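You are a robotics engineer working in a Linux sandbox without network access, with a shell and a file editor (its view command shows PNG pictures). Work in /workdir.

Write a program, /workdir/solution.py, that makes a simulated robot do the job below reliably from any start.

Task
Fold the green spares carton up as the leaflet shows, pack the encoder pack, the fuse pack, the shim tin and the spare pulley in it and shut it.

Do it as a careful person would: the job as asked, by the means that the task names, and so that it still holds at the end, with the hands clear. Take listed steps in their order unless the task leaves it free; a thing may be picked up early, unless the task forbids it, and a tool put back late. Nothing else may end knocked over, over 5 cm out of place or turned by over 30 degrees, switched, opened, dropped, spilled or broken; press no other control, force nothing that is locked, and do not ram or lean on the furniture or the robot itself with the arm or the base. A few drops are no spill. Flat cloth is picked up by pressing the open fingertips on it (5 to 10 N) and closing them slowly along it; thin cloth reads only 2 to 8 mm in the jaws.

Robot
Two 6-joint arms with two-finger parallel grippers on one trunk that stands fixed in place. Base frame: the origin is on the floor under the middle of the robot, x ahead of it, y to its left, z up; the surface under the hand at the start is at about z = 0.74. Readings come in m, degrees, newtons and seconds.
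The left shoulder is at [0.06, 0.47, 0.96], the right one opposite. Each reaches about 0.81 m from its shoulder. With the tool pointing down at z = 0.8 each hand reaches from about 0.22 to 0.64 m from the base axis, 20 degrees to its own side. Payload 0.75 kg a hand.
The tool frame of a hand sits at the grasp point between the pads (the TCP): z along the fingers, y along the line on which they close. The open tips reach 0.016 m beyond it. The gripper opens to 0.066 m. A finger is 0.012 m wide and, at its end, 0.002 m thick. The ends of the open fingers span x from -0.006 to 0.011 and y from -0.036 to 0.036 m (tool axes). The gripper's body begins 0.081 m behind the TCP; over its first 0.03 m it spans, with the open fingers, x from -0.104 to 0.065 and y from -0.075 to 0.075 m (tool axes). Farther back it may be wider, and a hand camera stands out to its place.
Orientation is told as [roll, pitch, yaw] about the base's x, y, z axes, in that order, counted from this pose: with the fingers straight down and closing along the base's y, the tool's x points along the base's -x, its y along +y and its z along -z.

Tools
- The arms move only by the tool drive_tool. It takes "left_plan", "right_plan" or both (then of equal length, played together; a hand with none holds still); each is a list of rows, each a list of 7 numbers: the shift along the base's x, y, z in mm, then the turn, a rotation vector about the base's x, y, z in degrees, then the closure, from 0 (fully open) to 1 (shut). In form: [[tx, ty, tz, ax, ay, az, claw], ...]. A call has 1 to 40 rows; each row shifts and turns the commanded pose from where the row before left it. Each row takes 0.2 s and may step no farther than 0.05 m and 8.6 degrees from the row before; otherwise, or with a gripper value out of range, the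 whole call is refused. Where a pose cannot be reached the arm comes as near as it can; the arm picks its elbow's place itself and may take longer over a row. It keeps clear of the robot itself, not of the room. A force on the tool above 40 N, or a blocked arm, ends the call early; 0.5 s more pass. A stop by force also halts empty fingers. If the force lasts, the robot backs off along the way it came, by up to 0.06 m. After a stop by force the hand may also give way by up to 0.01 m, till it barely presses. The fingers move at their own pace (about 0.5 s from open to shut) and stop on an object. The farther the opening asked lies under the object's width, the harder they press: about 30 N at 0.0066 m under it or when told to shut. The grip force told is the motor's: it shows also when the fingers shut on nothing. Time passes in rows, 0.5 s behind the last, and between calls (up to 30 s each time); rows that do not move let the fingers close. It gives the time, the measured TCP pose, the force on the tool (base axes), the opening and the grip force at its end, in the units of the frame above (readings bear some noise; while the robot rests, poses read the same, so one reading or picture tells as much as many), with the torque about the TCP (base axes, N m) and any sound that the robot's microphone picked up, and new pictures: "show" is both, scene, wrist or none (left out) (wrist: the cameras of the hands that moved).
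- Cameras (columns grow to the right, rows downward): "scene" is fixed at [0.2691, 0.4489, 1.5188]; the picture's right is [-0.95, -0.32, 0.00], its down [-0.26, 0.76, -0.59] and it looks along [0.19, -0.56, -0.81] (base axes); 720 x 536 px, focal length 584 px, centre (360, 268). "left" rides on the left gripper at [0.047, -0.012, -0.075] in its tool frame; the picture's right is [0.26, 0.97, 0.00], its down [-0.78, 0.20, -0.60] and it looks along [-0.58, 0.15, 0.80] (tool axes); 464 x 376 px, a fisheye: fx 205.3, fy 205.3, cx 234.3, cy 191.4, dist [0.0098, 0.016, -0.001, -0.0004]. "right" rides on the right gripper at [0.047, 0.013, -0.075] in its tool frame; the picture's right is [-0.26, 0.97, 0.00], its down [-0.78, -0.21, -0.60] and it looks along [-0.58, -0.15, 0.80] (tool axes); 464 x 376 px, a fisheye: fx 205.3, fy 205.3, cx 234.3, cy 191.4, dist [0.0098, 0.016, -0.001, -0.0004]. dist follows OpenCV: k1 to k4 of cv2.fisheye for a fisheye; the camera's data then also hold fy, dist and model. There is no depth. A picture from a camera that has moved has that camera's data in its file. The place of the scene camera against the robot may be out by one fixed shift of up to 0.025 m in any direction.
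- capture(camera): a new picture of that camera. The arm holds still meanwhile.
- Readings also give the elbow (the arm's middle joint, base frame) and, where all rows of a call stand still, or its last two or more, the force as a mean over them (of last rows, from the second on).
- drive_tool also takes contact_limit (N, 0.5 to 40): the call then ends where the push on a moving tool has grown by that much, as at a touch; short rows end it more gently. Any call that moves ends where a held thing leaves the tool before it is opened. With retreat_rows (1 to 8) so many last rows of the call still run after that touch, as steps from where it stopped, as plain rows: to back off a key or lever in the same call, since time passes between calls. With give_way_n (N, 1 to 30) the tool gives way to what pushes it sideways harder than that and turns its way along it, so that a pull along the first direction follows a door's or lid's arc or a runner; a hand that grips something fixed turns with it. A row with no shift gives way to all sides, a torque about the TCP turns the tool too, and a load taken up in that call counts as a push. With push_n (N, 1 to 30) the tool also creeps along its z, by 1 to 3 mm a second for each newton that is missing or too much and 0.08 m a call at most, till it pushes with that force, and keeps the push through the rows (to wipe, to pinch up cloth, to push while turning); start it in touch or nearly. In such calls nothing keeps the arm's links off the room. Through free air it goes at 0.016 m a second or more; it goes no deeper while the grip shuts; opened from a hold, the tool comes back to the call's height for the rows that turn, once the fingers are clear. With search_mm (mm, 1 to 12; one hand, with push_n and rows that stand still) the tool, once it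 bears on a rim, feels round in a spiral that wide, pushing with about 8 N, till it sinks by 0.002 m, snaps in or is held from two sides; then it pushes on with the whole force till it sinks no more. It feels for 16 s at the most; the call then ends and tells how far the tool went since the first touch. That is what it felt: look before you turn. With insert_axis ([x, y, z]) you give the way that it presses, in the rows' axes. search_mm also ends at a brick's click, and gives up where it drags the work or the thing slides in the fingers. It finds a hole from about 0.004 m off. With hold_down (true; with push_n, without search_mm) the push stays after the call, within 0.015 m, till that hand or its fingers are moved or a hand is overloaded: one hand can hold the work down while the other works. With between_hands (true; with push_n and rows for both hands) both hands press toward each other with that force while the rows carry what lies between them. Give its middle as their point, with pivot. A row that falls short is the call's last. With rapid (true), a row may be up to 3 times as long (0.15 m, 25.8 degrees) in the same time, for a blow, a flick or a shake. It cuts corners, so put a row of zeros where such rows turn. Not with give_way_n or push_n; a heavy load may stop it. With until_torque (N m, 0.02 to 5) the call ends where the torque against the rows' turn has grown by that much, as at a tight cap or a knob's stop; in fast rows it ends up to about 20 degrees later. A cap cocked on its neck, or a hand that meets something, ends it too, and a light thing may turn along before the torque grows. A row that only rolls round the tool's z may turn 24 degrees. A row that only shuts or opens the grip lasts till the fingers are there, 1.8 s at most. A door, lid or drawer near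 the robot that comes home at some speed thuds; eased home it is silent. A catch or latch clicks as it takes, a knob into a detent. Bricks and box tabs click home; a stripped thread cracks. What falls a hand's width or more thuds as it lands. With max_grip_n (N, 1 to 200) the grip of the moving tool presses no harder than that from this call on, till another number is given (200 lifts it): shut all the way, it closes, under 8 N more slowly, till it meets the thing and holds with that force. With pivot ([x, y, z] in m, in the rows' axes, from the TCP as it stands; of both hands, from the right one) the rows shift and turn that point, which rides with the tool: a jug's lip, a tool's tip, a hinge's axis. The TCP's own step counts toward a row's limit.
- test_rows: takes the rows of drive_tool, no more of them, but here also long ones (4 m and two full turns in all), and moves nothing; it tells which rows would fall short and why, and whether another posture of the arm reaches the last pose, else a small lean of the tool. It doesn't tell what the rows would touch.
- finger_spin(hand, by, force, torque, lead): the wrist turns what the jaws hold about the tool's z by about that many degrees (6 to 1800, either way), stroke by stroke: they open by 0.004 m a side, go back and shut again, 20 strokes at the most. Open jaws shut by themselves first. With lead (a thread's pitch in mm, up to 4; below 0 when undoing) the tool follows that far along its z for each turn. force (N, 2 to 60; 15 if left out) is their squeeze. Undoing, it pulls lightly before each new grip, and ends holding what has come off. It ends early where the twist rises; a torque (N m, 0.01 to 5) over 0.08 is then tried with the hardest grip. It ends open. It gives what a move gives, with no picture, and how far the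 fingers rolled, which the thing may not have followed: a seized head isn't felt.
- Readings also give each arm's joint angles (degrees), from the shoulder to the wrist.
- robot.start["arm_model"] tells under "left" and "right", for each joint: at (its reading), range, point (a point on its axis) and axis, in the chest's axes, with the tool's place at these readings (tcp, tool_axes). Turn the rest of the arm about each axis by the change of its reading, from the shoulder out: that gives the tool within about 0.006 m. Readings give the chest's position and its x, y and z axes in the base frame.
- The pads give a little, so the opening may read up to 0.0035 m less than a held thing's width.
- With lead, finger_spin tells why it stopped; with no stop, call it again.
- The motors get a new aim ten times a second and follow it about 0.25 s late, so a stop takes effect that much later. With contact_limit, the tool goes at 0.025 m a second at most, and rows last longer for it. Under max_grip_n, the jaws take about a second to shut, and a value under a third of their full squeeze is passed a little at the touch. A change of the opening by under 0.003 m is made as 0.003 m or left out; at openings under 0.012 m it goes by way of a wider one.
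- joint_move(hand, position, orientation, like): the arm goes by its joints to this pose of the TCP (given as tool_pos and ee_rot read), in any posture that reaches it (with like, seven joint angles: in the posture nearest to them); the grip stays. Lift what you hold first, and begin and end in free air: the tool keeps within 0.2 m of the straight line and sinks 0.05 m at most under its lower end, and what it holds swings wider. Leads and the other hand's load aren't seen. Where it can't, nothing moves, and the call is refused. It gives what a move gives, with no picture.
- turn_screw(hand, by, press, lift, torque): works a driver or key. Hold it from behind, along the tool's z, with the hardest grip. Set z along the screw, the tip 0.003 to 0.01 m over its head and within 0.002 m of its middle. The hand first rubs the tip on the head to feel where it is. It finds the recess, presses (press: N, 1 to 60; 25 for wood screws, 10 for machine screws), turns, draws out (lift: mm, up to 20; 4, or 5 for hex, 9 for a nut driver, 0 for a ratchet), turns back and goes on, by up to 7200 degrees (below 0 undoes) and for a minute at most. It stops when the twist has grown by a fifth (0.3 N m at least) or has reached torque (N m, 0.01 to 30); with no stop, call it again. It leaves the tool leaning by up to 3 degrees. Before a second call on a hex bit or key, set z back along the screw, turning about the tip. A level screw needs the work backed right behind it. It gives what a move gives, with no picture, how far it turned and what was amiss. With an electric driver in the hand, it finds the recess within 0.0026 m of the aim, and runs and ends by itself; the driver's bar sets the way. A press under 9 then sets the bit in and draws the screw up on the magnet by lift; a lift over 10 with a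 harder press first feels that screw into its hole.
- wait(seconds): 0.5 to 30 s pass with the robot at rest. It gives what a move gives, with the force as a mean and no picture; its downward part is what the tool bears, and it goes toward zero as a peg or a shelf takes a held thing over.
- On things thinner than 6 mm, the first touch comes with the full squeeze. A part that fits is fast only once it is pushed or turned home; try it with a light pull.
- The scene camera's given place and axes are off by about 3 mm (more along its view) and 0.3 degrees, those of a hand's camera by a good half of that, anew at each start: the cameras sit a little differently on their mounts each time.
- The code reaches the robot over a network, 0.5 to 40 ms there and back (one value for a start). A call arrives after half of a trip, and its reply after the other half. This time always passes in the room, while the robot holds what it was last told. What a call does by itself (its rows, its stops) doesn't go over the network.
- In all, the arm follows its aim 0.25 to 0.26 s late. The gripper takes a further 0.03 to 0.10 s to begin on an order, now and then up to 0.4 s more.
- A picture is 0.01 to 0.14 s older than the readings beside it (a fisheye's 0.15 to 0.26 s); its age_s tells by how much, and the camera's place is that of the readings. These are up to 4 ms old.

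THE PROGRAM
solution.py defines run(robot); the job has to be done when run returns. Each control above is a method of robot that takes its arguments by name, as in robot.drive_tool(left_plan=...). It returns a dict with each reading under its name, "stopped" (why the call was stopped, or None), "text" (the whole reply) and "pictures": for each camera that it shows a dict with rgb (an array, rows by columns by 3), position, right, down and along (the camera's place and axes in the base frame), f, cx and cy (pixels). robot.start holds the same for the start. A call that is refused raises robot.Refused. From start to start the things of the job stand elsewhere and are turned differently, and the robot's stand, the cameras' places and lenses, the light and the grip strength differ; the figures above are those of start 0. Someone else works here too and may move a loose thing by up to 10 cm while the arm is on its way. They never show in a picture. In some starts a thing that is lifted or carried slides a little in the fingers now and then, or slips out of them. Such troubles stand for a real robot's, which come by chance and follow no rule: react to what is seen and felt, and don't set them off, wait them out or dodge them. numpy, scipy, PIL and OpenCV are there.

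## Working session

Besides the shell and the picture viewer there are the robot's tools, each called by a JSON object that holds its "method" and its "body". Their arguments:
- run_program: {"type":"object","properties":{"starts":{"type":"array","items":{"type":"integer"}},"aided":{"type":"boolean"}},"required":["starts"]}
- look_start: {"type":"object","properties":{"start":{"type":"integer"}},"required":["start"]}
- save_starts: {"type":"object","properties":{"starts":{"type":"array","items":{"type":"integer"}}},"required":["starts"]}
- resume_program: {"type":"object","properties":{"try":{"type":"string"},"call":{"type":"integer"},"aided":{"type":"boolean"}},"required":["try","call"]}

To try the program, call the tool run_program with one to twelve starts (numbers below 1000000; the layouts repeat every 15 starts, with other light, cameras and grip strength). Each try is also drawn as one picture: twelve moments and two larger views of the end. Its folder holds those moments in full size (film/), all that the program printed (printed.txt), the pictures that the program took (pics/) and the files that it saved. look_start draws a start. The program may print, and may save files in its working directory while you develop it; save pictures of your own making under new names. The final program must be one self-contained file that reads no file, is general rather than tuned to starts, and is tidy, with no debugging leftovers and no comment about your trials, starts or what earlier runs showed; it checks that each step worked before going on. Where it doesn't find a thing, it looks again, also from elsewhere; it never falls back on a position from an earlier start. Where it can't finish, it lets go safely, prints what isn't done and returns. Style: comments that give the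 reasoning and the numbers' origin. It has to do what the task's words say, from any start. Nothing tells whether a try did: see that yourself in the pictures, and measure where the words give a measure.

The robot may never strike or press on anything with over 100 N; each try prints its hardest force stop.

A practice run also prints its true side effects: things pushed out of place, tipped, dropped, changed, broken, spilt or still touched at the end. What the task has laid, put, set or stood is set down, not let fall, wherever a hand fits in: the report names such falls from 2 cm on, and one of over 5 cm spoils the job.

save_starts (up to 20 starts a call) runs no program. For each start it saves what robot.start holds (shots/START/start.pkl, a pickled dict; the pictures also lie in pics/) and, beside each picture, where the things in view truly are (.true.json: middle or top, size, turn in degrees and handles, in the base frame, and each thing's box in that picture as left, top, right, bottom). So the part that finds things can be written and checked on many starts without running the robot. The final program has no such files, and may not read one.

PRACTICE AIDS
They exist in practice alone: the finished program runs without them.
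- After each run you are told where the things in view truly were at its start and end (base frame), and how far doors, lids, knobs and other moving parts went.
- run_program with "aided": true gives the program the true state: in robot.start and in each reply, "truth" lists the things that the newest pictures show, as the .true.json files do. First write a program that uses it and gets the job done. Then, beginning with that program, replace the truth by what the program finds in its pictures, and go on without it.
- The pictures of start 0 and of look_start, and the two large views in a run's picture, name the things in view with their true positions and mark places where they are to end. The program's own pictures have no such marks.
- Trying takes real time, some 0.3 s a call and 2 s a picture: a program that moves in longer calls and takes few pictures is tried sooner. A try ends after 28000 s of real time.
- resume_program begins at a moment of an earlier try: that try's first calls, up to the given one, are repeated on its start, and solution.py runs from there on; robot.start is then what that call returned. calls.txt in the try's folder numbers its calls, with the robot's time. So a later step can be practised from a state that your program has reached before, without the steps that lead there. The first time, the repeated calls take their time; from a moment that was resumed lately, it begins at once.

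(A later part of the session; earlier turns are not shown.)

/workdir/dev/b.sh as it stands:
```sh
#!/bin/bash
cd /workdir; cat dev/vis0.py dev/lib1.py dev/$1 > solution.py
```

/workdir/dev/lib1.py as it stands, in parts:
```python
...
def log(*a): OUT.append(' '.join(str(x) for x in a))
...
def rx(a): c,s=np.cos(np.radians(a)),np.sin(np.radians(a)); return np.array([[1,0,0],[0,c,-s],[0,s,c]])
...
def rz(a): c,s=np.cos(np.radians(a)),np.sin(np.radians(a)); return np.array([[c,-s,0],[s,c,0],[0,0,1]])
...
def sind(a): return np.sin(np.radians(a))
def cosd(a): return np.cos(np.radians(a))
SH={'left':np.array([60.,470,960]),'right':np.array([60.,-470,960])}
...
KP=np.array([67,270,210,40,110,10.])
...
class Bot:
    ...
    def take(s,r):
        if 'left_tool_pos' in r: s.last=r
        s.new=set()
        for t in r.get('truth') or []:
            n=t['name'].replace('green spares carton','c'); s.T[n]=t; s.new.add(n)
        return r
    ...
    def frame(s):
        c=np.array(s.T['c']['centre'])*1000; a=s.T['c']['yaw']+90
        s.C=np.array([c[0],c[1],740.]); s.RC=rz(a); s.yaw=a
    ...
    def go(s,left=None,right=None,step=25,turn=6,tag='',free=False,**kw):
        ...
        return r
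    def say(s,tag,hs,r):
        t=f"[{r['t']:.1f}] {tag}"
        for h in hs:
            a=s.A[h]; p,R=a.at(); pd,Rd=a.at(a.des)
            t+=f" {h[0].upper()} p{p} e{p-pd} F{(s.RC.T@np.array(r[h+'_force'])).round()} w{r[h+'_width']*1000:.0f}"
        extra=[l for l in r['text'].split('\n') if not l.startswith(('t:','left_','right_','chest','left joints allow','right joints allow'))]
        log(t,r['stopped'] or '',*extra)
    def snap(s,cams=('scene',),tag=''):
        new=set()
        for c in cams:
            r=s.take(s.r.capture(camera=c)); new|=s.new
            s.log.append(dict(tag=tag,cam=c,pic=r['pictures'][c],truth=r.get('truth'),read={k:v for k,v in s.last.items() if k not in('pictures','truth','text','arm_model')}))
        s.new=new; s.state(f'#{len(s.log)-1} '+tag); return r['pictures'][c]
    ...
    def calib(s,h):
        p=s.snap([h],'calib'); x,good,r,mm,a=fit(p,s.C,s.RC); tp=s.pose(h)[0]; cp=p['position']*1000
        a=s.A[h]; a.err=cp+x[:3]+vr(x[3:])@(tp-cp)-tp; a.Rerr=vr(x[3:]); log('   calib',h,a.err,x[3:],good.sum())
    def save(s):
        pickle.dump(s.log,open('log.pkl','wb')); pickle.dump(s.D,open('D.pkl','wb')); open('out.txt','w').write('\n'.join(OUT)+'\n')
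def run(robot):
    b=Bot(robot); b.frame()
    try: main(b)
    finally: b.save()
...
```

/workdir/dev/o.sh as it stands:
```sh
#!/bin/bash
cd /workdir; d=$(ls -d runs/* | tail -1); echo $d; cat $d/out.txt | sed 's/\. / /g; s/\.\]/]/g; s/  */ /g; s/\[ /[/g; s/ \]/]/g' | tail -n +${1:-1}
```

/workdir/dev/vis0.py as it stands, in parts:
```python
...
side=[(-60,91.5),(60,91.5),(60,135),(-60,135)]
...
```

{"method": "run_program", "body": {"starts": [13], "aided": true}}

```text
start 13: the program ran to its end; ended at 69 s after 42 calls; force stops 0; side effects: kit box is still touched; picture: runs/008_start13/film.png
truly, at the start (base frame, m): green spares carton middle [0.401, -0.005, 0.741], turned -90.0 degrees; encoder pack middle [0.282, 0.165, 0.749], turned -58.0 degrees; green spares carton inside top [0.403, -0.005, 0.743], turned -90.0 degrees; fuse pack middle [0.343, -0.231, 0.749], turned -85.0 degrees; shim tin middle [0.512, -0.162, 0.749], turned 178.0 degrees; spare pulley middle [0.508, 0.212, 0.748], turned -80.0 degrees; green spares carton left front ear middle [0.315, 0.108, 0.741], turned to -0.0 degrees (shut 90.0, open 0.0); green spares carton left side middle [0.4, 0.109, 0.741], turned to 0.0 degrees (shut 90.0, open 0.0); green spares carton front wall middle [0.318, -0.005, 0.741], turned to -0.0 degrees (shut 90.0, open 0.0); green spares carton wall top middle [0.293, -0.005, 0.741], turned to -0.0 degrees (shut 90.0, open 0.0); green spares carton inner wall middle [0.269, -0.005, 0.741], turned to 0.0 degrees (shut 90.0, open 0.0); green spares carton left back ear middle [0.483, 0.109, 0.741], turned to 0.0 degrees (shut 90.0, open 0.0); green spares carton right front ear middle [0.316, -0.118, 0.741], turned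 to -0.0 degrees (shut 90.0, open 0.0); green spares carton right side middle [0.402, -0.118, 0.741], turned to 0.0 degrees (shut 90.0, open 0.0); yellow tray middle [0.405, 0.32, 0.752], turned -180.0 degrees; green spares carton back wall middle [0.484, -0.004, 0.741], turned to -0.0 degrees (shut 90.0, open 0.0)
truly, at the end (base frame, m): green spares carton middle [0.403, -0.004, 0.741], turned -89.0 degrees; encoder pack middle [0.282, 0.165, 0.749], turned -58.0 degrees; green spares carton inside top [0.404, -0.004, 0.743], turned -89.0 degrees; fuse pack middle [0.343, -0.231, 0.749], turned -85.0 degrees; shim tin middle [0.512, -0.162, 0.749], turned 178.0 degrees; spare pulley middle [0.508, 0.212, 0.748], turned -80.0 degrees; green spares carton right side middle [0.405, -0.117, 0.741], turned to 0.0 degrees (shut 90.0, open 0.0); green spares carton front wall middle [0.319, -0.006, 0.742], turned to 0.0 degrees (shut 90.0, open 0.0); green spares carton back wall middle [0.486, -0.002, 0.741], turned to 0.0 degrees (shut 90.0, open 0.0); green spares carton left side middle [0.401, 0.109, 0.742], turned to 0.0 degrees (shut 90.0, open 0.0); green spares carton wall top middle [0.295, -0.006, 0.742], turned to -0.0 degrees (shut 90.0, open 0.0); green spares carton right back ear middle [0.487, -0.115, 0.742], turned to 0.0 degrees (shut 90.0, open 0.0); green spares carton right front ear middle [0.319, -0.119, 0.742], turned to 0.0 degrees (shut 90.0, open 0.0); green spares carton left front ear middle [0.315, 0.107, 0.742], turned to 0.0 degrees (shut 90.0, open 0.0); green spares carton left back ear middle [0.483, 0.11, 0.742], turned to 0.0 degrees (shut 90.0, open 0.0); green spares carton inner wall middle [0.27, -0.006, 0.742], turned to -0.0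 degrees (shut 90.0, open 0.0)
truly, parts that move: green spares carton left front ear turns from 90 (shut) to 0 (open) degrees: -0 at the start, -0 to -0 on the way, 0 at the end; green spares carton left side turns from 90 (shut) to 0 (open) degrees: 0 at the start, 0 to 0 on the way, 0 at the end; green spares carton front wall turns from 90 (shut) to 0 (open) degrees: -0 at the start, -0 to -0 on the way, 0 at the end; green spares carton wall top turns from 90 (shut) to 0 (open) degrees: -0 at the start, -0 to -0 on the way, -0 at the end; green spares carton inner wall turns from 90 (shut) to 0 (open) degrees: 0 at the start, 0 to 0 on the way, -0 at the end; green spares carton left back ear turns from 90 (shut) to 0 (open) degrees: 0 at the start, 0 to 0 on the way, 0 at the end; green spares carton right front ear turns from 90 (shut) to 0 (open) degrees: -0 at the start, -0 to -0 on the way, 0 at the end; green spares carton right side turns from 90 (shut) to 0 (open) degrees: 0 at the start, 0 to 8.8 on the way, 0 at the end
```

```bash
cd /workdir; dev/o.sh 10; python3 dev/mont.py 008 4,8,9,12,16,21 3 400
```

```text
runs/008_start13
 >> #3 down c [0 0 1] 0 tilt 0 
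[9.2] edge R p[1.7 -135.5 3.6] e[1.7 -0.5 1.6] F[-3 -11 5] w66 
 >> #4 edge c [1 0 1] 0 tilt 0 
[10.1] a10 R p[-0.6 -135.2 6.4] e[-0.6 -0.8 -2.6] F[6 -4 -8] w66 
 >> #5 a10 c [1 0 1] 0 tilt 0 rs=3
[11.1] a20 R p[-0.9 -134.6 11.6] e[-0.9 -2.3 -4.8] F[5 -4 -9] w66 
 >> #6 a20 c [1 0 1] 0 tilt 0 rs=9
[12.0] a30 R p[-10.5 -117 22.2] e[-10.5 12.2 -1] F[-1 0 -6] w66 
 >> #7 a30 c [1 0 1] 0 tilt 0 
[13.0] a40 R p[-11.1 -114.3 27] e[-11.1 10.5 -2.4] F[0 -0 -5] w66 
 >> #8 a40 c [1 0 1] 0 tilt 0 
[15.5] R p[-1.2 -145.2 3.5] e[-1.2 -0.2 0.5] F[-4 -3 4] w66 
 >> #9 rel c [1 0 1] 0 tilt 0 
[17.7] A60 R p[-1.4 -108.5 27.1] e[-1.4 -0.5 -3] F[0 0 -6] w66 
 >> #10 A60 c [1 1 1] 1 tilt 0 
[19.5] back R p[-3.1 -124.2 6.6] e[-3.1 -0.2 -0.6] F[1 1 3] w66 
 >> #11 back c [1 1 1] 1 tilt 0 
[21.8] A90 R p[-1.5 -91.5 33] e[-1.5 -0 -1.5] F[-5 -4 2] w66 
 >> #12 A90 c [2 1 1] 1 tilt 0 
[23.8] back R p[-2.8 -119.8 17.7] e[-2.8 0.3 -0.3] F[0 1 3] w66 
 >> #13 back c [2 1 1] 1 tilt 0 
[26.1] A110 R p[-1.8 -80.8 31.5] e[-1.8 -0.5 -1] F[-4 -3 3] w66 
 >> #14 A110 c [2 1 1] 1 tilt 0 
[28.1] back R p[-3.3 -112.6 23.6] e[-3.3 0.1 -3.2] F[2 2 1] w66 
 >> #15 back c [2 1 1] 1 tilt 0 
[30.4] A130 R p[-1.1 -70.2 25.8] e[-1.1 0.1 -1] F[-4 -4 3] w66 
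 >> #16 A130 c [2 1 1] 1 tilt 0 
[32.4] back R p[-2.6 -103 29] e[-2.6 -0.2 -3.5] F[7 4 -6] w66 
 >> #17 back c [2 1 1] 1 tilt 0 
 >> #18 5s c [2 1 1] 1 tilt 0 
 >> #21 35s c [2 1 1] 1 tilt 0 
```

View /tmp/m.png

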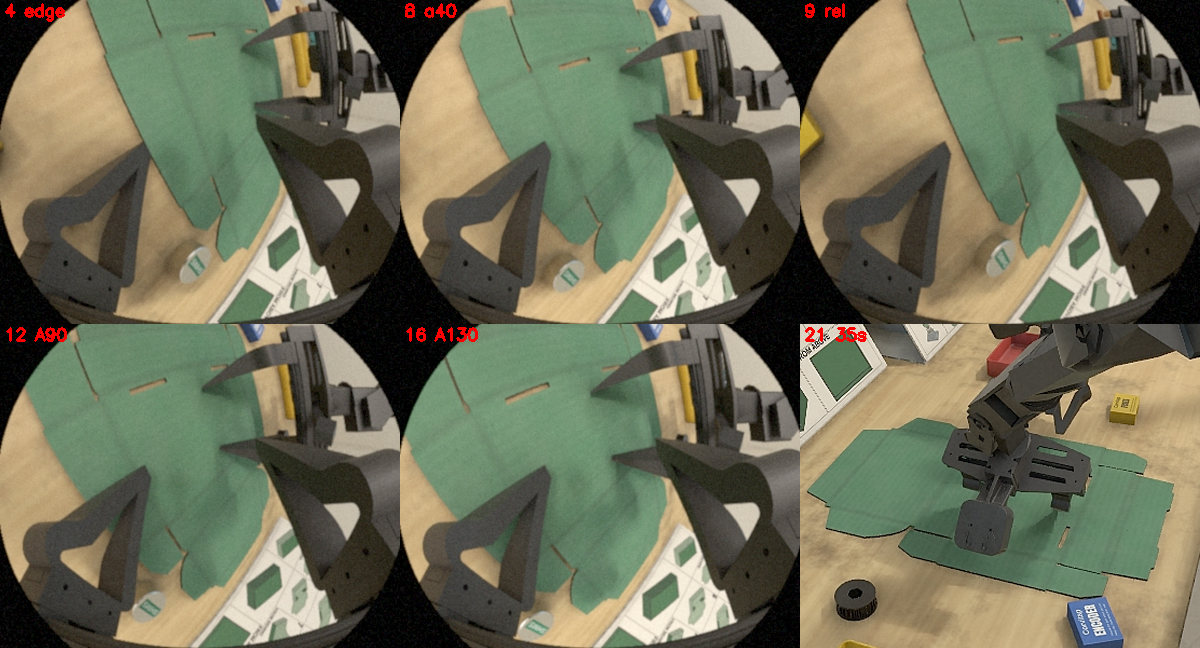

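```bash
cd /workdir; cat > dev/e3.py <<'E'
def arc(a,r,u=0): return (u,-91.5-r*cosd(a),1.5+r*sind(a))
def main(b):
    Lh,Rh=b.A['left'],b.A['right']
    Rh.tip=np.array([2,-33,15.])
    H=rx(-30)@rz(90)
    b.go(left=[((0,40,80),H,0)],right=[((0,-150,80),rx(50),0)],free=True)
    b.go(left=[((0,10,40),H,0)],right=[((0,-150,30),rx(50),0)],free=True)
    b.calib('left'); b.calib('right')
    b.go(left=[((0,10,15),)],right=[((0,-145,12),)],free=True)
    b.go(left=[((0,10,3),None,None,(0,0,-2)),((0,10,3),None,None,(0,0,-24))],step=5)
    def ang(): return b.T['c right side']['now']
    for tilt,Fr,Ft,n in [(50,6,1,4),(25,6,1,4),(50,9,2,4),(25,9,2,4),(50,12,2,4),(25,12,2,4)]:
        log('-----',tilt,Fr,Ft,n)
        b.go(right=[((0,-145,20),rx(tilt)),((0,-142,2),None,None,(0,0,-2)),1,((0,-135,2),None,None,(0,Fr+3,-2)),2,((0,-135,2),None,None,(0,Fr,0))],step=10,tag='edge')
        b.go(right=[(arc(a,43.5),None,None,(0,Fr*cosd(a)+Ft*sind(a),-Fr*sind(a)+Ft*cosd(a))) for a in np.linspace(0,35,n+1)[1:]],tag='up'); b.snap(['right'],'up')
        b.go(right=[(arc(35,43.5),),(arc(30,58),),((0,-150,15),)],step=8,free=True); b.snap(['right'],'rel')
        if ang()>9: break
    last=10
    b.go(right=[((0,-145,3),rx(50)),((0,-130,3),)],step=8)
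    for A in (60,90,110,130):
        b.go(right=[(arc(a,33),) for a in np.arange(last,A+1,10)],step=8,tag=f'A{A}'); b.snap(['right'],f'A{A}')
        b.go(right=[(arc(a,33),) for a in np.arange(A,A-61,-10) if a>=10],step=8,tag=f'back'); b.snap(['right'],f'back')
        last=max(10,A-60)
    b.r.wait(seconds=5); b.snap(['right'],'5s')
    b.r.wait(seconds=30); b.snap(['right','left','scene'],'35s')
E
dev/b.sh e3.py
```

```text
(no output)
```

{"method": "run_program", "body": {"starts": [13], "aided": true}}

```text
start 13: the program ran to its end; ended at 101 s after 59 calls; force stops 0; side effects: kit box is still touched; kit box right side is still touched; picture: runs/009_start13/film.png
truly, at the start (base frame, m): green spares carton middle [0.401, -0.005, 0.741], turned -90.0 degrees; encoder pack middle [0.282, 0.165, 0.749], turned -58.0 degrees; green spares carton inside top [0.403, -0.005, 0.743], turned -90.0 degrees; fuse pack middle [0.343, -0.231, 0.749], turned -85.0 degrees; shim tin middle [0.512, -0.162, 0.749], turned 178.0 degrees; spare pulley middle [0.508, 0.212, 0.748], turned -80.0 degrees; green spares carton left front ear middle [0.315, 0.108, 0.741], turned to -0.0 degrees (shut 90.0, open 0.0); green spares carton left side middle [0.4, 0.109, 0.741], turned to 0.0 degrees (shut 90.0, open 0.0); green spares carton front wall middle [0.318, -0.005, 0.741], turned to -0.0 degrees (shut 90.0, open 0.0); green spares carton wall top middle [0.293, -0.005, 0.741], turned to -0.0 degrees (shut 90.0, open 0.0); green spares carton inner wall middle [0.269, -0.005, 0.741], turned to 0.0 degrees (shut 90.0, open 0.0); green spares carton left back ear middle [0.483, 0.109, 0.741], turned to 0.0 degrees (shut 90.0, open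 0.0); green spares carton right front ear middle [0.316, -0.118, 0.741], turned to -0.0 degrees (shut 90.0, open 0.0); green spares carton right side middle [0.402, -0.118, 0.741], turned to 0.0 degrees (shut 90.0, open 0.0); yellow tray middle [0.405, 0.32, 0.752], turned -180.0 degrees; green spares carton back wall middle [0.484, -0.004, 0.741], turned to -0.0 degrees (shut 90.0, open 0.0)
truly, at the end (base frame, m): green spares carton middle [0.402, -0.003, 0.741], turned -89.0 degrees; encoder pack middle [0.282, 0.165, 0.749], turned -58.0 degrees; green spares carton inside top [0.404, -0.003, 0.743], turned -89.0 degrees; fuse pack middle [0.343, -0.231, 0.749], turned -85.0 degrees; shim tin middle [0.512, -0.162, 0.749], turned 178.0 degrees; spare pulley middle [0.508, 0.212, 0.748], turned -80.0 degrees; green spares carton right side middle [0.403, -0.103, 0.762], turned to 68.7 degrees (shut 90.0, open 0.0); green spares carton front wall middle [0.319, -0.004, 0.742], turned to 0.1 degrees (shut 90.0, open 0.0); green spares carton back wall middle [0.485, -0.002, 0.742], turned to 0.0 degrees (shut 90.0, open 0.0); green spares carton right back ear middle [0.486, -0.101, 0.761], turned to 0.0 degrees (shut 90.0, open 0.0); green spares carton right front ear middle [0.318, -0.104, 0.762], turned to 0.0 degrees (shut 90.0, open 0.0); green spares carton left side middle [0.4, 0.11, 0.742], turned to 0.0 degrees (shut 90.0, open 0.0); green spares carton wall top middle [0.294, -0.005, 0.742], turned to -0.0 degrees (shut 90.0, open 0.0); green spares carton left front ear middle [0.315, 0.109, 0.742], turned to 0.1 degrees (shut 90.0, open 0.0); green spares carton left back ear middle [0.483, 0.111, 0.742], turned to 0.0 degrees (shut 90.0, open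 0.0); green spares carton inner wall middle [0.269, -0.005, 0.742], turned to -0.0 degrees (shut 90.0, open 0.0)
truly, parts that move: green spares carton left front ear turns from 90 (shut) to 0 (open) degrees: -0 at the start, -0 to 0.1 on the way, 0.1 at the end; green spares carton left side turns from 90 (shut) to 0 (open) degrees: 0 at the start, 0 to 0 on the way, 0 at the end; green spares carton front wall turns from 90 (shut) to 0 (open) degrees: -0 at the start, -0 to 0.1 on the way, 0.1 at the end; green spares carton wall top turns from 90 (shut) to 0 (open) degrees: -0 at the start, -0 to -0 on the way, -0 at the end; green spares carton inner wall turns from 90 (shut) to 0 (open) degrees: 0 at the start, 0 to 0 on the way, -0 at the end; green spares carton left back ear turns from 90 (shut) to 0 (open) degrees: 0 at the start, 0 to 0 on the way, 0 at the end; green spares carton right front ear turns from 90 (shut) to 0 (open) degrees: -0 at the start, -0 to -0 on the way, 0 at the end; green spares carton right side turns from 90 (shut) to 0 (open) degrees: 0 at the start, 0 to 125 on the way, 68.7 at the end
```

```bash
cd /workdir; dev/o.sh 9
```

```text
runs/009_start13
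----- 50 6 1 4
[10.0] edge R p[1.8 -135.7 5.5] e[1.8 -0.7 3.5] F[-5 -13 10] w66 
[11.3] up R p[-11.6 -115.3 25.2] e[-11.6 11.8 -1.2] F[2 0 -6] w66 
 >> #2 up c [0 0 1] 0 tilt 0 
[13.3] R p[-3.2 -149.8 15.4] e[-3.2 0.2 0.4] F[1 1 2] w66 
 >> #3 rel c [0 0 1] 0 tilt 0 
----- 25 6 1 4
[16.4] edge R p[2.3 -132.5 9.3] e[2.3 2.5 7.3] F[-8 -14 15] w66 
[17.7] up R p[-8.8 -114.5 24.5] e[-8.8 12.6 -2] F[1 0 -6] w66 
 >> #4 up c [0 0 1] 0 tilt 0 rs=1
[19.7] R p[-0 -149.9 15.5] e[-0 0.1 0.5] F[1 1 3] w66 
 >> #5 rel c [0 0 1] 0 tilt 0 rs=1
----- 50 9 2 4
[23.1] edge R p[2.8 -135.3 5.5] e[2.8 -0.3 3.5] F[-10 -18 13] w66 
[24.4] up R p[-17 -107.3 25.6] e[-17 19.8 -0.8] F[-1 -0 -5] w66 
 >> #6 up c [0 1 1] 1 tilt 0 rs=1
[26.3] R p[-1.7 -149.3 15.8] e[-1.7 0.7 0.8] F[1 2 2] w66 
 >> #7 rel c [0 1 1] 1 tilt 0 rs=1
----- 25 9 2 4
[29.7] edge R p[1.7 -127.1 9.3] e[1.7 7.9 7.3] F[-5 -12 10] w66 
[31.0] up R p[-15.6 -106 24.9] e[-15.6 21.2 -1.6] F[0 -0 -6] w66 
 >> #8 up c [0 1 1] 1 tilt 0 
[33.0] R p[1 -149.6 15.4] e[1 0.4 0.4] F[1 1 3] w66 
 >> #9 rel c [0 1 1] 1 tilt 0 
----- 50 12 2 4
[36.3] edge R p[4.5 -134 5.5] e[4.5 1 3.5] F[-3 -20 9] w66 
[37.6] up R p[3.1 -131.7 19.8] e[3.1 -4.5 -6.6] F[5 -10 -7] w66 
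 >> #10 up c [1 2 1] 1 tilt 0 rs=17
[39.8] R p[-1.6 -148.4 14.7] e[-1.6 1.6 -0.3] F[1 1 3] w66 
 >> #11 rel c [1 2 1] 1 tilt 0 rs=2
----- 25 12 2 4
[43.2] edge R p[0.7 -125.8 9.6] e[0.7 9.2 7.6] F[-7 -17 9] w66 
[44.5] up R p[0.5 -123.7 20.9] e[0.5 3.4 -5.6] F[4 -5 -9] w66 
 >> #12 up c [1 2 1] 1 tilt 0 rs=17
[46.8] R p[1 -149.2 15.8] e[1 0.8 0.8] F[1 1 3] w66 
 >> #13 rel c [1 2 1] 1 tilt 0 rs=3
[48.8] R p[7.8 -136.8 5.8] e[7.8 -6.8 2.8] F[-6 -10 10] w66 
[50.5] A60 R p[6.7 -118.2 23] e[6.7 -10.2 -7] F[2 -4 -8] w66 
 >> #14 A60 c [1 2 1] 1 tilt 0 rs=36
[52.3] back R p[-1.3 -123.8 8] e[-1.3 0.2 0.8] F[0 0 2] w66 
 >> #15 back c [1 2 1] 1 tilt 0 rs=15
[54.6] A90 R p[3.8 -102.8 26.9] e[3.8 -11.3 -7.6] F[-6 -10 2] w66 
 >> #16 A90 c [1 2 1] 1 tilt 0 rs=62
[56.6] back R p[-2 -118.5 18.4] e[-2 1.6 0.4] F[0 1 4] w66 
 >> #17 back c [1 2 1] 1 tilt 0 rs=31
[59.0] A110 R p[7.4 -88.9 30.7] e[7.4 -8.7 -1.8] F[-5 -9 4] w66 
 >> #18 A110 c [1 2 1] 1 tilt 0 rs=97
[60.9] back R p[-2.2 -112.1 25.2] e[-2.2 0.6 -1.6] F[2 1 1] w66 
 >> #19 back c [1 2 1] 1 tilt 0 rs=48
[63.2] A130 R p[8.6 -78.3 26.5] e[8.6 -8 -0.3] F[-5 -10 5] w66 
 >> #20 A130 c [1 2 1] 1 tilt 0 rs=125
[65.2] back R p[-1.1 -102.4 30.6] e[-1.1 0.4 -1.9] F[6 4 -6] w66 
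 >> #21 back c [1 2 1] 1 tilt 0 rs=68
 >> #22 5s c [1 2 1] 1 tilt 0 rs=67
 >> #25 35s c [1 2 1] 1 tilt 0 rs=69
```

```bash
cd /workdir; python3 - <<'E'
s=open('dev/lib1.py').read()
s=s.replace("""    def save(s):""","""    def mark(s,name):
        s.take(s.r.wait(seconds=0.5))
        st=dict(C=s.C,RC=s.RC,yaw=s.yaw,T=s.T,A={h:{k:v for k,v in a.__dict__.items() if k!='b'} for h,a in s.A.items()})
        pickle.dump(st,open(f'mark_{name}.pkl','wb')); log('MARK',name,s.last['t'])
    def load(s,run,name):
        import glob
        st=pickle.load(open(glob.glob(f'/workdir/runs/{run}*')[0]+f'/mark_{name}.pkl','rb'))
        s.C,s.RC,s.yaw,s.T=st['C'],st['RC'],st['yaw'],st['T']
        for h in SH: s.A[h].__dict__.update(st['A'][h])
    def save(s):""")
s=s.replace("b=Bot(robot); b.frame()","b=Bot(robot)\n    if robot.start['t']<0.01: b.frame()")
open('dev/lib1.py','w').write(s)
E
cat > dev/o.sh <<'E'
#!/bin/bash
cd /workdir; d=$(ls -d runs/* | tail -1); echo $d; cat $d/out.txt | sed 's/\. / /g; s/\.\]/]/g; s/  */ /g; s/\[ /[/g; s/ \]/]/g; s/ tilt 0//' | tail -n +${1:-1} | grep -E "${2:-.}"; grep ' wait' $d/calls.txt | tr '\n' ';'
E
cat > dev/e3.py <<'E'
def arc(a,r,u=0): return (u,-91.5-r*cosd(a),1.5+r*sind(a))
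def push(a,r,f): return (arc(a,r),None,None,(0,f*sind(a),f*cosd(a)))
def main(b):
    Lh,Rh=b.A['left'],b.A['right']
    Rh.tip=np.array([2,-33,15.])
    H=rx(-30)@rz(90)
    b.go(left=[((0,40,80),H,0)],right=[((0,-150,80),rx(50),0)],free=True)
    b.go(left=[((0,25,40),H,0)],right=[((0,-150,30),rx(50),0)],free=True)
    b.calib('left'); b.calib('right')
    b.go(left=[((0,25,15),)],right=[((0,-145,12),)],free=True)
    b.go(left=[((0,25,3),None,None,(0,0,-2)),((0,25,3),None,None,(0,0,-24))],step=5)
    b.mark('held')
    def ang(): return b.T['c right side']['now']
    for tilt,Fr,Ft,n in [(50,12,3,5),(50,15,3,5)]:
        log('-----',tilt,Fr,Ft,n)
        b.go(right=[((0,-145,20),rx(tilt)),((0,-142,2),None,None,(0,0,-2)),1,((0,-135,2),None,None,(0,Fr+3,-2)),2,((0,-135,2),None,None,(0,Fr,0))],step=10,tag='edge')
        b.go(right=[(arc(a,43.5),None,None,(0,Fr*cosd(a)+Ft*sind(a),-Fr*sind(a)+Ft*cosd(a))) for a in np.linspace(0,55,n+1)[1:]],tag='up'); b.snap(['right'],'up')
        b.go(right=[(arc(45,43.5),),(arc(30,58),),((0,-150,15),)],step=8,free=True); b.snap(['right'],'rel')
        if ang()>7: break
    b.go(right=[((0,-145,4),rx(50)),((0,-130,4),)],step=8)
    for A,T in ((60,0),(90,0),(90,20),(110,0),(130,0),(130,20),(150,0),(165,0)):
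        b.go(right=[push(a,30,2.5*min(1,a/60)) for a in np.arange(15,A+1,15 if A!=110 and A!=130 else (A-15)/7)],step=10,tag=f'A{A}'); b.snap(['right'],f'A{A}')
        if T: b.r.wait(seconds=T)
        b.go(right=[(arc(a,33),) for a in np.arange(A,20,-15)]+[((0,-140,8),)],step=10,tag=f'back'); b.snap(['right'],f'back')
    b.r.wait(seconds=5); b.snap(['right'],'5s')
    b.r.wait(seconds=30); b.snap(['right','left','scene'],'35s')
E
dev/b.sh e3.py
```

```text
(no output)
```

{"method": "run_program", "body": {"starts": [13], "aided": true}}

```text
start 13: the program ran to its end; ended at 139 s after 58 calls; force stops 1, the hardest at 43 N; side effects: kit box is still touched; picture: runs/010_start13/film.png
truly, at the start (base frame, m): green spares carton middle [0.401, -0.005, 0.741], turned -90.0 degrees; encoder pack middle [0.282, 0.165, 0.749], turned -58.0 degrees; green spares carton inside top [0.403, -0.005, 0.743], turned -90.0 degrees; fuse pack middle [0.343, -0.231, 0.749], turned -85.0 degrees; shim tin middle [0.512, -0.162, 0.749], turned 178.0 degrees; spare pulley middle [0.508, 0.212, 0.748], turned -80.0 degrees; green spares carton left front ear middle [0.315, 0.108, 0.741], turned to -0.0 degrees (shut 90.0, open 0.0); green spares carton left side middle [0.4, 0.109, 0.741], turned to 0.0 degrees (shut 90.0, open 0.0); green spares carton front wall middle [0.318, -0.005, 0.741], turned to -0.0 degrees (shut 90.0, open 0.0); green spares carton wall top middle [0.293, -0.005, 0.741], turned to -0.0 degrees (shut 90.0, open 0.0); green spares carton inner wall middle [0.269, -0.005, 0.741], turned to 0.0 degrees (shut 90.0, open 0.0); green spares carton left back ear middle [0.483, 0.109, 0.741], turned to 0.0 degrees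 (shut 90.0, open 0.0); green spares carton right front ear middle [0.316, -0.118, 0.741], turned to -0.0 degrees (shut 90.0, open 0.0); green spares carton right side middle [0.402, -0.118, 0.741], turned to 0.0 degrees (shut 90.0, open 0.0); yellow tray middle [0.405, 0.32, 0.752], turned -180.0 degrees; green spares carton back wall middle [0.484, -0.004, 0.741], turned to -0.0 degrees (shut 90.0, open 0.0)
truly, at the end (base frame, m): green spares carton middle [0.408, 0.011, 0.742], turned -87.0 degrees; encoder pack middle [0.282, 0.165, 0.749], turned -58.0 degrees; green spares carton inside top [0.409, 0.011, 0.743], turned -87.0 degrees; fuse pack middle [0.343, -0.231, 0.749], turned -85.0 degrees; shim tin middle [0.512, -0.162, 0.749], turned 178.0 degrees; spare pulley middle [0.508, 0.212, 0.748], turned -80.0 degrees; green spares carton right side middle [0.413, -0.082, 0.763], turned to 85.0 degrees (shut 90.0, open 0.0); green spares carton front wall middle [0.325, 0.006, 0.742], turned to 0.3 degrees (shut 90.0, open 0.0); green spares carton right front ear middle [0.328, -0.092, 0.762], turned to -10.7 degrees (shut 90.0, open 0.0); green spares carton back wall middle [0.491, 0.015, 0.741], turned to -0.0 degrees (shut 90.0, open 0.0); green spares carton left side middle [0.401, 0.124, 0.742], turned to 0.0 degrees (shut 90.0, open 0.0); green spares carton right back ear middle [0.495, -0.083, 0.762], turned to -10.9 degrees (shut 90.0, open 0.0); green spares carton wall top middle [0.3, 0.005, 0.742], turned to -0.0 degrees (shut 90.0, open 0.0); green spares carton left front ear middle [0.316, 0.119, 0.742], turned to 0.0 degrees (shut 90.0, open 0.0); green spares carton left back ear middle [0.484, 0.128, 0.742], turned to 0.0 degrees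 (shut 90.0, open 0.0); green spares carton inner wall middle [0.275, 0.003, 0.742], turned to -0.0 degrees (shut 90.0, open 0.0)
truly, parts that move: green spares carton left front ear turns from 90 (shut) to 0 (open) degrees: -0 at the start, -0 to -0 on the way, 0 at the end; green spares carton left side turns from 90 (shut) to 0 (open) degrees: 0 at the start, 0 to 0 on the way, 0 at the end; green spares carton front wall turns from 90 (shut) to 0 (open) degrees: -0 at the start, -0 to 0.4 on the way, 0.3 at the end; green spares carton wall top turns from 90 (shut) to 0 (open) degrees: -0 at the start, -0 to -0 on the way, -0 at the end; green spares carton inner wall turns from 90 (shut) to 0 (open) degrees: 0 at the start, 0 to 0 on the way, -0 at the end; green spares carton left back ear turns from 90 (shut) to 0 (open) degrees: 0 at the start, 0 to 0 on the way, 0 at the end; green spares carton right front ear turns from 90 (shut) to 0 (open) degrees: -0 at the start, -27.8 to -0 on the way, -10.7 at the end; green spares carton right side turns from 90 (shut) to 0 (open) degrees: 0 at the start, 0 to 145.6 on the way, 85 at the end
```

```bash
cd /workdir; dev/o.sh 9
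```

```text
runs/010_start13
MARK held 8.7
----- 50 12 3 5
[11.2] edge R p[2.5 -136.3 4.6] e[2.5 -1.3 2.6] F[-4 -20 8] w66 
[12.8] up R p[-20.5 -100.7 30.8] e[-20.5 15.7 -6.3] F[0 -0 -6] w66 
 >> #2 up c [1 0 1] 1 
[15.1] R p[-3.2 -149.9 14.8] e[-3.2 0.1 -0.2] F[0 1 3] w66 
 >> #3 rel c [1 0 1] 1 
----- 50 15 3 5
[17.9] edge R p[2.7 -135.2 4.5] e[2.7 -0.2 2.5] F[-7 -24 10] w66 
[19.4] up R p[2.5 -130.1 24] e[2.5 -13.7 -13.1] F[-0 -18 -3] w66 
 >> #4 up c [2 1 1] 1 rs=24
[22.0] R p[-1.3 -149.8 15.4] e[-1.3 0.2 0.4] F[1 3 3] w66 
 >> #5 rel c [2 1 1] 1 rs=7
[23.3] R p[5.2 -135.2 4.7] e[5.2 -5.2 0.7] F[-6 -10 12] w66 
[24.8] A60 R p[3.6 -113.8 21.7] e[3.6 -7.3 -5.7] F[-0 -6 -7] w66 
 >> #6 A60 c [2 1 1] 1 rs=41
[26.6] back R p[-0.3 -141.1 8.1] e[-0.3 -1.1 0.1] F[2 2 3] w66 
 >> #7 back c [2 1 1] 1 rs=18
[28.6] A90 R p[3.7 -97.6 28.5] e[3.7 -6.1 -3] F[-5 -10 3] w66 
 >> #8 A90 c [2 1 1] 1 rs=80
[30.7] back R p[0.3 -140.8 7.9] e[0.3 -0.8 -0.1] F[1 1 3] w66 
 >> #9 back c [2 1 1] 1 rs=38
[32.6] A90 R p[1.1 -96 28.9] e[1.1 -4.5 -2.6] F[-6 -9 2] w66 
 >> #10 A90 c [2 1 1] 1 rs=83
[55.3] back R p[0.4 -140.8 7.3] e[0.4 -0.8 -0.7] F[1 0 2] w66 
 >> #11 back c [2 1 1] 1 rs=53
[57.7] A110 R p[4 -85.8 28.8] e[4 -4.6 -0.9] F[-4 -8 6] w66 
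 >> #12 A110 c [2 1 1] 1 rs=108
[60.0] back R p[0 -140.3 7.8] e[0 -0.3 -0.2] F[0 1 2] w66 
 >> #13 back c [2 1 1] 1 rs=56
[62.4] A130 R p[4.6 -76.9 23.8] e[4.6 -4.6 -0.7] F[-5 -8 6] w66 
 >> #14 A130 c [2 1 1] 1 rs=134
[65.2] back R p[0.8 -140.9 8.9] e[0.8 -0.9 0.9] F[1 1 3] w66 
 >> #15 back c [2 1 1] 1 rs=67
[67.5] A130 R p[2.3 -74.9 24.3] e[2.3 -2.7 -0.2] F[-7 -10 10] w66 
 >> #16 A130 c [2 1 1] 1 rfe=-1 rs=135 rbe=-1
[90.8] back R p[0.4 -141.1 7.7] e[0.4 -1.1 -0.3] F[-0 0 4] w66 
 >> #17 back c [3 1 1] 1 rfe=-0 rs=82 rbe=-0
[93.5] A150 R p[2.8 -70.7 21.7] e[2.8 -5.1 5.2] F[-17 -23 24] w65 
 >> #18 A150 c [3 2 1] 2 rfe=-17 rs=144 rbe=-17
[96.5] back R p[0.8 -140.8 8] e[0.8 -0.8 0] F[1 -0 2] w66 
 >> #19 back c [4 2 1] 2 rfe=-9 rs=84 rbe=-9
[99.7] A165 R p[3.2 -69.1 21.2] e[0 0 0] F[-1 -2 4] w66 stopped in row 12 (right hand): the force on the tool passed its limit at 43 N (the readings are from after the stop); the commanded pose is now the measured one stops so far: 1, the hardest at 43 N stopped in row 12 (right hand): the force on the tool passed its limit at 43 N (the readings are from after the stop); the commanded pose is now the measured one
 >> #20 A165 c [5 4 1] 2 rfe=-28 rs=146 rbe=-28
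[103.2] back R p[2.8 -137.4 7.6] e[2.8 2.6 -0.4] F[1 2 3] w66 stops so far: 1, the hardest at 43 N
 >> #21 back c [7 16 2] 3 rfe=-11 rs=85 rbe=-11
 >> #22 5s c [7 16 2] 3 rfe=-11 rs=85 rbe=-11
 >> #25 35s c [7 16 2] 3 rfe=-11 rs=85 rbe=-11
7 8.7 s wait;29 53.2 s wait;42 88.1 s wait;53 108.8 s wait;55 139.3 s wait;
```

```bash
cd /workdir
python3 - <<'E'
s=open('dev/lib1.py').read()
# mirrored interface
s=s.replace("    def say(s,tag,hs,r):","""    def side(s,g):
        s.g=g; s.N='left' if g>0 else 'right'; s.Fh='right' if g>0 else 'left'
    def tip(s,near=None,far=None):
        for h,t in ((s.N,near),(s.Fh,far)):
            if t is not None: s.A[h].tip=np.array(t,float)*[1,s.g,1]
    def mv(s,near=None,far=None,**kw):
        M=np.diag([1.,s.g,1])
        def m(way):
            if not way: return None
            out=[]
            for w in way:
                if isinstance(w,int): out.append(w); continue
                w=list(w)+[None]*(3-len(w))
                out.append(tuple([None if w[0] is None else M@np.array(w[0],float),None if w[1] is None else M@w[1]@M,w[2]]+([M@np.array(w[3],float)] if len(w)>3 else [])))
            return out
        return s.go(**{s.N:m(near),s.Fh:m(far)},**kw)
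    def say(s,tag,hs,r):""")
s=s.replace("log(t,r['stopped'] or '',*extra)","log(t,*[e[:110] for e in extra if not e.startswith('stops so')])")
open('dev/lib1.py','w').write(s)
E
cat > dev/e5.py <<'E'
def arc(a,r,u=0): return (u,91.5+r*cosd(a),1.5+r*sind(a))
def push(a,r,f): return (arc(a,r),None,None,(0,-f*sind(a),f*cosd(a)))
def fold_side(b,g,dwell):
    b.side(g); N,F=b.N,b.Fh
    b.tip(near=(2,33,15),far=(2,0,16))
    H=rx(30)@rz(-90)
    b.mv(far=[((0,-40,90),H,0)],near=[((0,150,80),rx(-45),0)],free=True)
    b.mv(far=[((0,-15,50),H,0)],near=[((0,150,30),rx(-45),0)],free=True)
    b.calib(N); b.calib(F)
    b.mv(far=[((0,-15,15),)],near=[((0,145,12),)],free=True)
    b.mv(far=[((0,-15,3),None,None,(0,0,-2)),((0,-15,3),None,None,(0,0,-24))],step=5)
    def ang(): return b.T[f'c {N} side']['now']
    b.mv(near=[((0,141,2),None,None,(0,0,-3)),1,((0,135,2),None,None,(0,-10,-4)),((0,135,2),None,None,(0,-15,-6)),2],step=10,tag='edge'); b.snap([N],'edge')
    for z in (3,6,10,14,18,22,26):
        b.mv(near=[((0,91.5+np.sqrt(43.5**2-z*z),2+z),None,None,(0,-14,2.5-z*0.25))],tag=f'z{z}'); b.snap([N],f'z{z}')
    b.mv(near=[(arc(30,43.5),),(arc(25,58),),((0,147,6),)],step=8); b.snap([N],'rel')
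    b.mv(near=[((0,140,2),None,None,(0,0,-2)),((0,128,3),None,None,(0,-4,0))],step=8)
    for T in dwell:
        b.mv(near=[push(a,30,2.8*min(1,a/60)) for a in np.linspace(20,122,8)],step=10,tag='fold'); b.snap([N],'fold')
        for t in T: b.r.wait(seconds=t)
        b.snap([N],f'held {T}')
        b.mv(near=[(arc(a,33),) for a in np.arange(120,40,-15)]+[((0,135,15),)],step=10,tag=f'back'); b.snap([N],f'back')
    b.mv(near=[((0,150,90),)],far=[((0,-15,3),),((0,-15,20),),((0,-40,90),)],step=15)
def main(b):
    fold_side(b,-1,[[2],[3],[5],[10],[20],[30,10]])
    fold_side(b,1,[[30,30,30,30]])
    b.snap(['scene'])
    b.mark('sides')
E
dev/b.sh e5.py
```

```text
(no output)
```

{"method": "run_program", "body": {"starts": [13], "aided": true}}

```text
start 13: the program crashed; ended at 139 s after 65 calls; force stops 1, the hardest at 46 N; side effects: none; picture: runs/011_start13/film.png
truly, at the start (base frame, m): green spares carton middle [0.401, -0.005, 0.741], turned -90.0 degrees; encoder pack middle [0.282, 0.165, 0.749], turned -58.0 degrees; green spares carton inside top [0.403, -0.005, 0.743], turned -90.0 degrees; fuse pack middle [0.343, -0.231, 0.749], turned -85.0 degrees; shim tin middle [0.512, -0.162, 0.749], turned 178.0 degrees; spare pulley middle [0.508, 0.212, 0.748], turned -80.0 degrees; green spares carton left front ear middle [0.315, 0.108, 0.741], turned to -0.0 degrees (shut 90.0, open 0.0); green spares carton left side middle [0.4, 0.109, 0.741], turned to 0.0 degrees (shut 90.0, open 0.0); green spares carton front wall middle [0.318, -0.005, 0.741], turned to -0.0 degrees (shut 90.0, open 0.0); green spares carton wall top middle [0.293, -0.005, 0.741], turned to -0.0 degrees (shut 90.0, open 0.0); green spares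 carton inner wall middle [0.269, -0.005, 0.741], turned to 0.0 degrees (shut 90.0, open 0.0); green spares carton left back ear middle [0.483, 0.109, 0.741], turned to 0.0 degrees (shut 90.0, open 0.0); green spares carton right front ear middle [0.316, -0.118, 0.741], turned to -0.0 degrees (shut 90.0, open 0.0); green spares carton right side middle [0.402, -0.118, 0.741], turned to 0.0 degrees (shut 90.0, open 0.0); yellow tray middle [0.405, 0.32, 0.752], turned -180.0 degrees; green spares carton back wall middle [0.484, -0.004, 0.741], turned to -0.0 degrees (shut 90.0, open 0.0)
truly, at the end (base frame, m): green spares carton middle [0.406, 0.0, 0.742], turned -88.0 degrees; encoder pack middle [0.282, 0.165, 0.749], turned -58.0 degrees; green spares carton inside top [0.408, 0.0, 0.743], turned -88.0 degrees; fuse pack middle [0.343, -0.231, 0.749], turned -85.0 degrees; shim tin middle [0.512, -0.162, 0.749], turned 178.0 degrees; spare pulley middle [0.508, 0.212, 0.748], turned -80.0 degrees; green spares carton right side middle [0.41, -0.113, 0.742], turned to 1.6 degrees (shut 90.0, open 0.0); green spares carton right back ear middle [0.493, -0.11, 0.742], turned to 0.0 degrees (shut 90.0, open 0.0); green spares carton right front ear middle [0.325, -0.116, 0.742], turned to 0.0 degrees (shut 90.0, open 0.0); green spares carton front wall middle [0.323, -0.003, 0.742], turned to 0.0 degrees (shut 90.0, open 0.0); green spares carton back wall middle [0.489, 0.003, 0.741], turned to -0.0 degrees (shut 90.0, open 0.0); green spares carton wall top middle [0.298, -0.004, 0.742], turned to -0.0 degrees (shut 90.0, open 0.0); green spares carton left side middle [0.402, 0.113, 0.742], turned to 0.0 degrees (shut 90.0, open 0.0); green spares carton left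 back ear middle [0.485, 0.116, 0.742], turned to 0.0 degrees (shut 90.0, open 0.0); green spares carton inner wall middle [0.274, -0.005, 0.742], turned to -0.0 degrees (shut 90.0, open 0.0); green spares carton left front ear middle [0.317, 0.11, 0.742], turned to 0.1 degrees (shut 90.0, open 0.0)
truly, parts that move: green spares carton left front ear turns from 90 (shut) to 0 (open) degrees: -0 at the start, -0 to 0.1 on the way, 0.1 at the end; green spares carton left side turns from 90 (shut) to 0 (open) degrees: 0 at the start, 0 to 0 on the way, 0 at the end; green spares carton front wall turns from 90 (shut) to 0 (open) degrees: -0 at the start, -0 to 0.1 on the way, 0 at the end; green spares carton wall top turns from 90 (shut) to 0 (open) degrees: -0 at the start, -0 to -0 on the way, -0 at the end; green spares carton inner wall turns from 90 (shut) to 0 (open) degrees: 0 at the start, 0 to 0 on the way, -0 at the end; green spares carton left back ear turns from 90 (shut) to 0 (open) degrees: 0 at the start, 0 to 0.1 on the way, 0 at the end; green spares carton right front ear turns from 90 (shut) to 0 (open) degrees: -0 at the start, -0 to -0 on the way, 0 at the end; green spares carton right side turns from 90 (shut) to 0 (open) degrees: 0 at the start, 0 to 16.4 on the way, 1.6 at the end
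Traceback (most recent call last):
  File "solution.py", line 213, in run
    try: main(b)
         ~~~~^^^
  File "solution.py", line 245, in main
    fold_side(b,1,[[30,30,30,30]])
    ~~~~~~~~~^^^^^^^^^^^^^^^^^^^^^
  File "solution.py", line 227, in fold_side
    b.mv(far=[((0,-15,50),H,0)],near=[((0,150,30),rx(-45),0)],free=True)
    ~~~~^^^^^^^^^^^^^^^^^^^^^^^^^^^^^^^^^^^^^^^^^^^^^^^^^^^^^^^^^^^^^^^^
  File "solution.py", line 179, in mv
    return s.go(**{s.N:m(near),s.Fh:m(far)},**kw)
           ~~~~^^^^^^^^^^^^^^^^^^^^^^^^^^^^^^^^^^
  File "solution.py", line 154, in go
    r=s.take(s.r.drive_tool(**{h+'_plan':[row[0] for row in v[i:i+40]] for h,v in P.items()},**kw))
             ~~~~~~~~~~~~~~^^^^^^^^^^^^^^^^^^^^^^^^^^^^^^^^^^^^^^^^^^^^^^^^^^^^^^^^^^^^^^^^^^^^^^^
Refused: row 1 steps farther than a row can; nothing moved
```

```bash
cd /workdir; dev/o.sh 1 '>>|edge|z[0-9]|calib|fold' | cut -c1-110
```

```text
runs/011_start13
 >> #0 calib c [0 0 1] 0 
 calib right [-3 4.1 6.9] [1.1 2.4 0.5] 278
 >> #1 calib c [0 0 1] 0 
 calib left [-1.7 2.5 -4.4] [1.3 -0.1 -0.8] 168
[10.4] edge R p[7.3 -134.9 7.8] e[7.3 0.1 5.8] F[-5 -21 17] w66
 >> #2 edge c [1 0 1] 1 
[11.4] z3 R p[5.7 -135 8.2] e[5.7 -0.1 3.2] F[3 -15 -4] w66
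 >> #3 z3 c [1 0 1] 1 
[12.1] z6 R p[5.4 -134.9 8.3] e[5.4 -0.3 0.3] F[8 -12 -6] w66
 >> #4 z6 c [1 0 1] 1 
[12.9] z10 R p[3.2 -134.3 10.2] e[3.2 -0.5 -1.8] F[6 -15 -7] w66
 >> #5 z10 c [1 0 1] 1 rs=2
[13.6] z14 R p[3.3 -134 13.7] e[3.3 -1.3 -2.3] F[8 -15 -6] w66
 >> #6 z14 c [1 0 1] 1 rs=6
[14.4] z18 R p[1.9 -133.5 15.7] e[1.9 -2.4 -4.3] F[1 -16 -6] w66
 >> #7 z18 c [1 0 1] 1 rs=9
[15.1] z22 R p[1.8 -132.9 18.6] e[1.8 -3.9 -5.4] F[3 -16 -7] w66
 >> #8 z22 c [1 0 1] 1 rs=12
[15.9] z26 R p[1.7 -131.6 21.8] e[1.7 -5.2 -6.2] F[1 -18 -4] w66
 >> #9 z26 c [1 0 1] 1 rs=16
 >> #10 rel c [1 1 1] 1 rs=2
[21.5] fold R p[20.8 -128.7 20.3] e[0 0 0] F[3 3 0] w66 stopped in row 8 (left hand): the force on the tool pa
 >> #11 fold c [5 5 1] 2 rs=2
 >> #12 held [2] c [5 5 1] 2 rs=2
 >> #13 back c [5 5 2] 2 rs=2
[29.8] fold R p[-3.3 -69.9 25.6] e[-3.3 5.7 -1.3] F[-5 -4 3] w66
 >> #14 fold c [5 5 2] 2 rs=2
 >> #15 held [3] c [5 5 2] 2 rs=2
 >> #16 back c [5 5 2] 2 rs=2
[38.0] fold R p[-3 -70 25.8] e[-3 5.6 -1.2] F[-5 -4 3] w66
 >> #17 fold c [5 5 2] 2 rs=2
 >> #18 held [5] c [5 5 2] 2 rs=2
 >> #19 back c [5 5 2] 2 rs=2
[48.3] fold R p[-2.2 -69.7 26.2] e[-2.2 5.9 -0.8] F[-5 -4 3] w66
 >> #20 fold c [5 5 2] 2 rs=2
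 >> #21 held [10] c [5 5 2] 2 rs=2
 >> #22 back c [5 5 2] 2 rs=2
[63.5] fold R p[-2.6 -70.1 25.6] e[-2.6 5.5 -1.3] F[-5 -5 4] w66
 >> #23 fold c [5 5 2] 2 rs=2
 >> #24 held [20] c [5 5 2] 2 rs=2
 >> #25 back c [5 5 2] 2 rs=2
[88.8] fold R p[-1.3 -70.2 26.6] e[-1.3 5.4 -0.4] F[-4 -4 4] w66
 >> #26 fold c [5 5 2] 2 rs=2
 >> #27 held [30, 10] c [5 5 2] 2 rs=2
 >> #28 back c [5 5 2] 2 rs=2
28 24.1 s wait;34 33.3 s wait;40 43.6 s wait;46 58.8 s wait;52 84.1 s wait;58 119.3 s wait;59 129.8 s wait;
```

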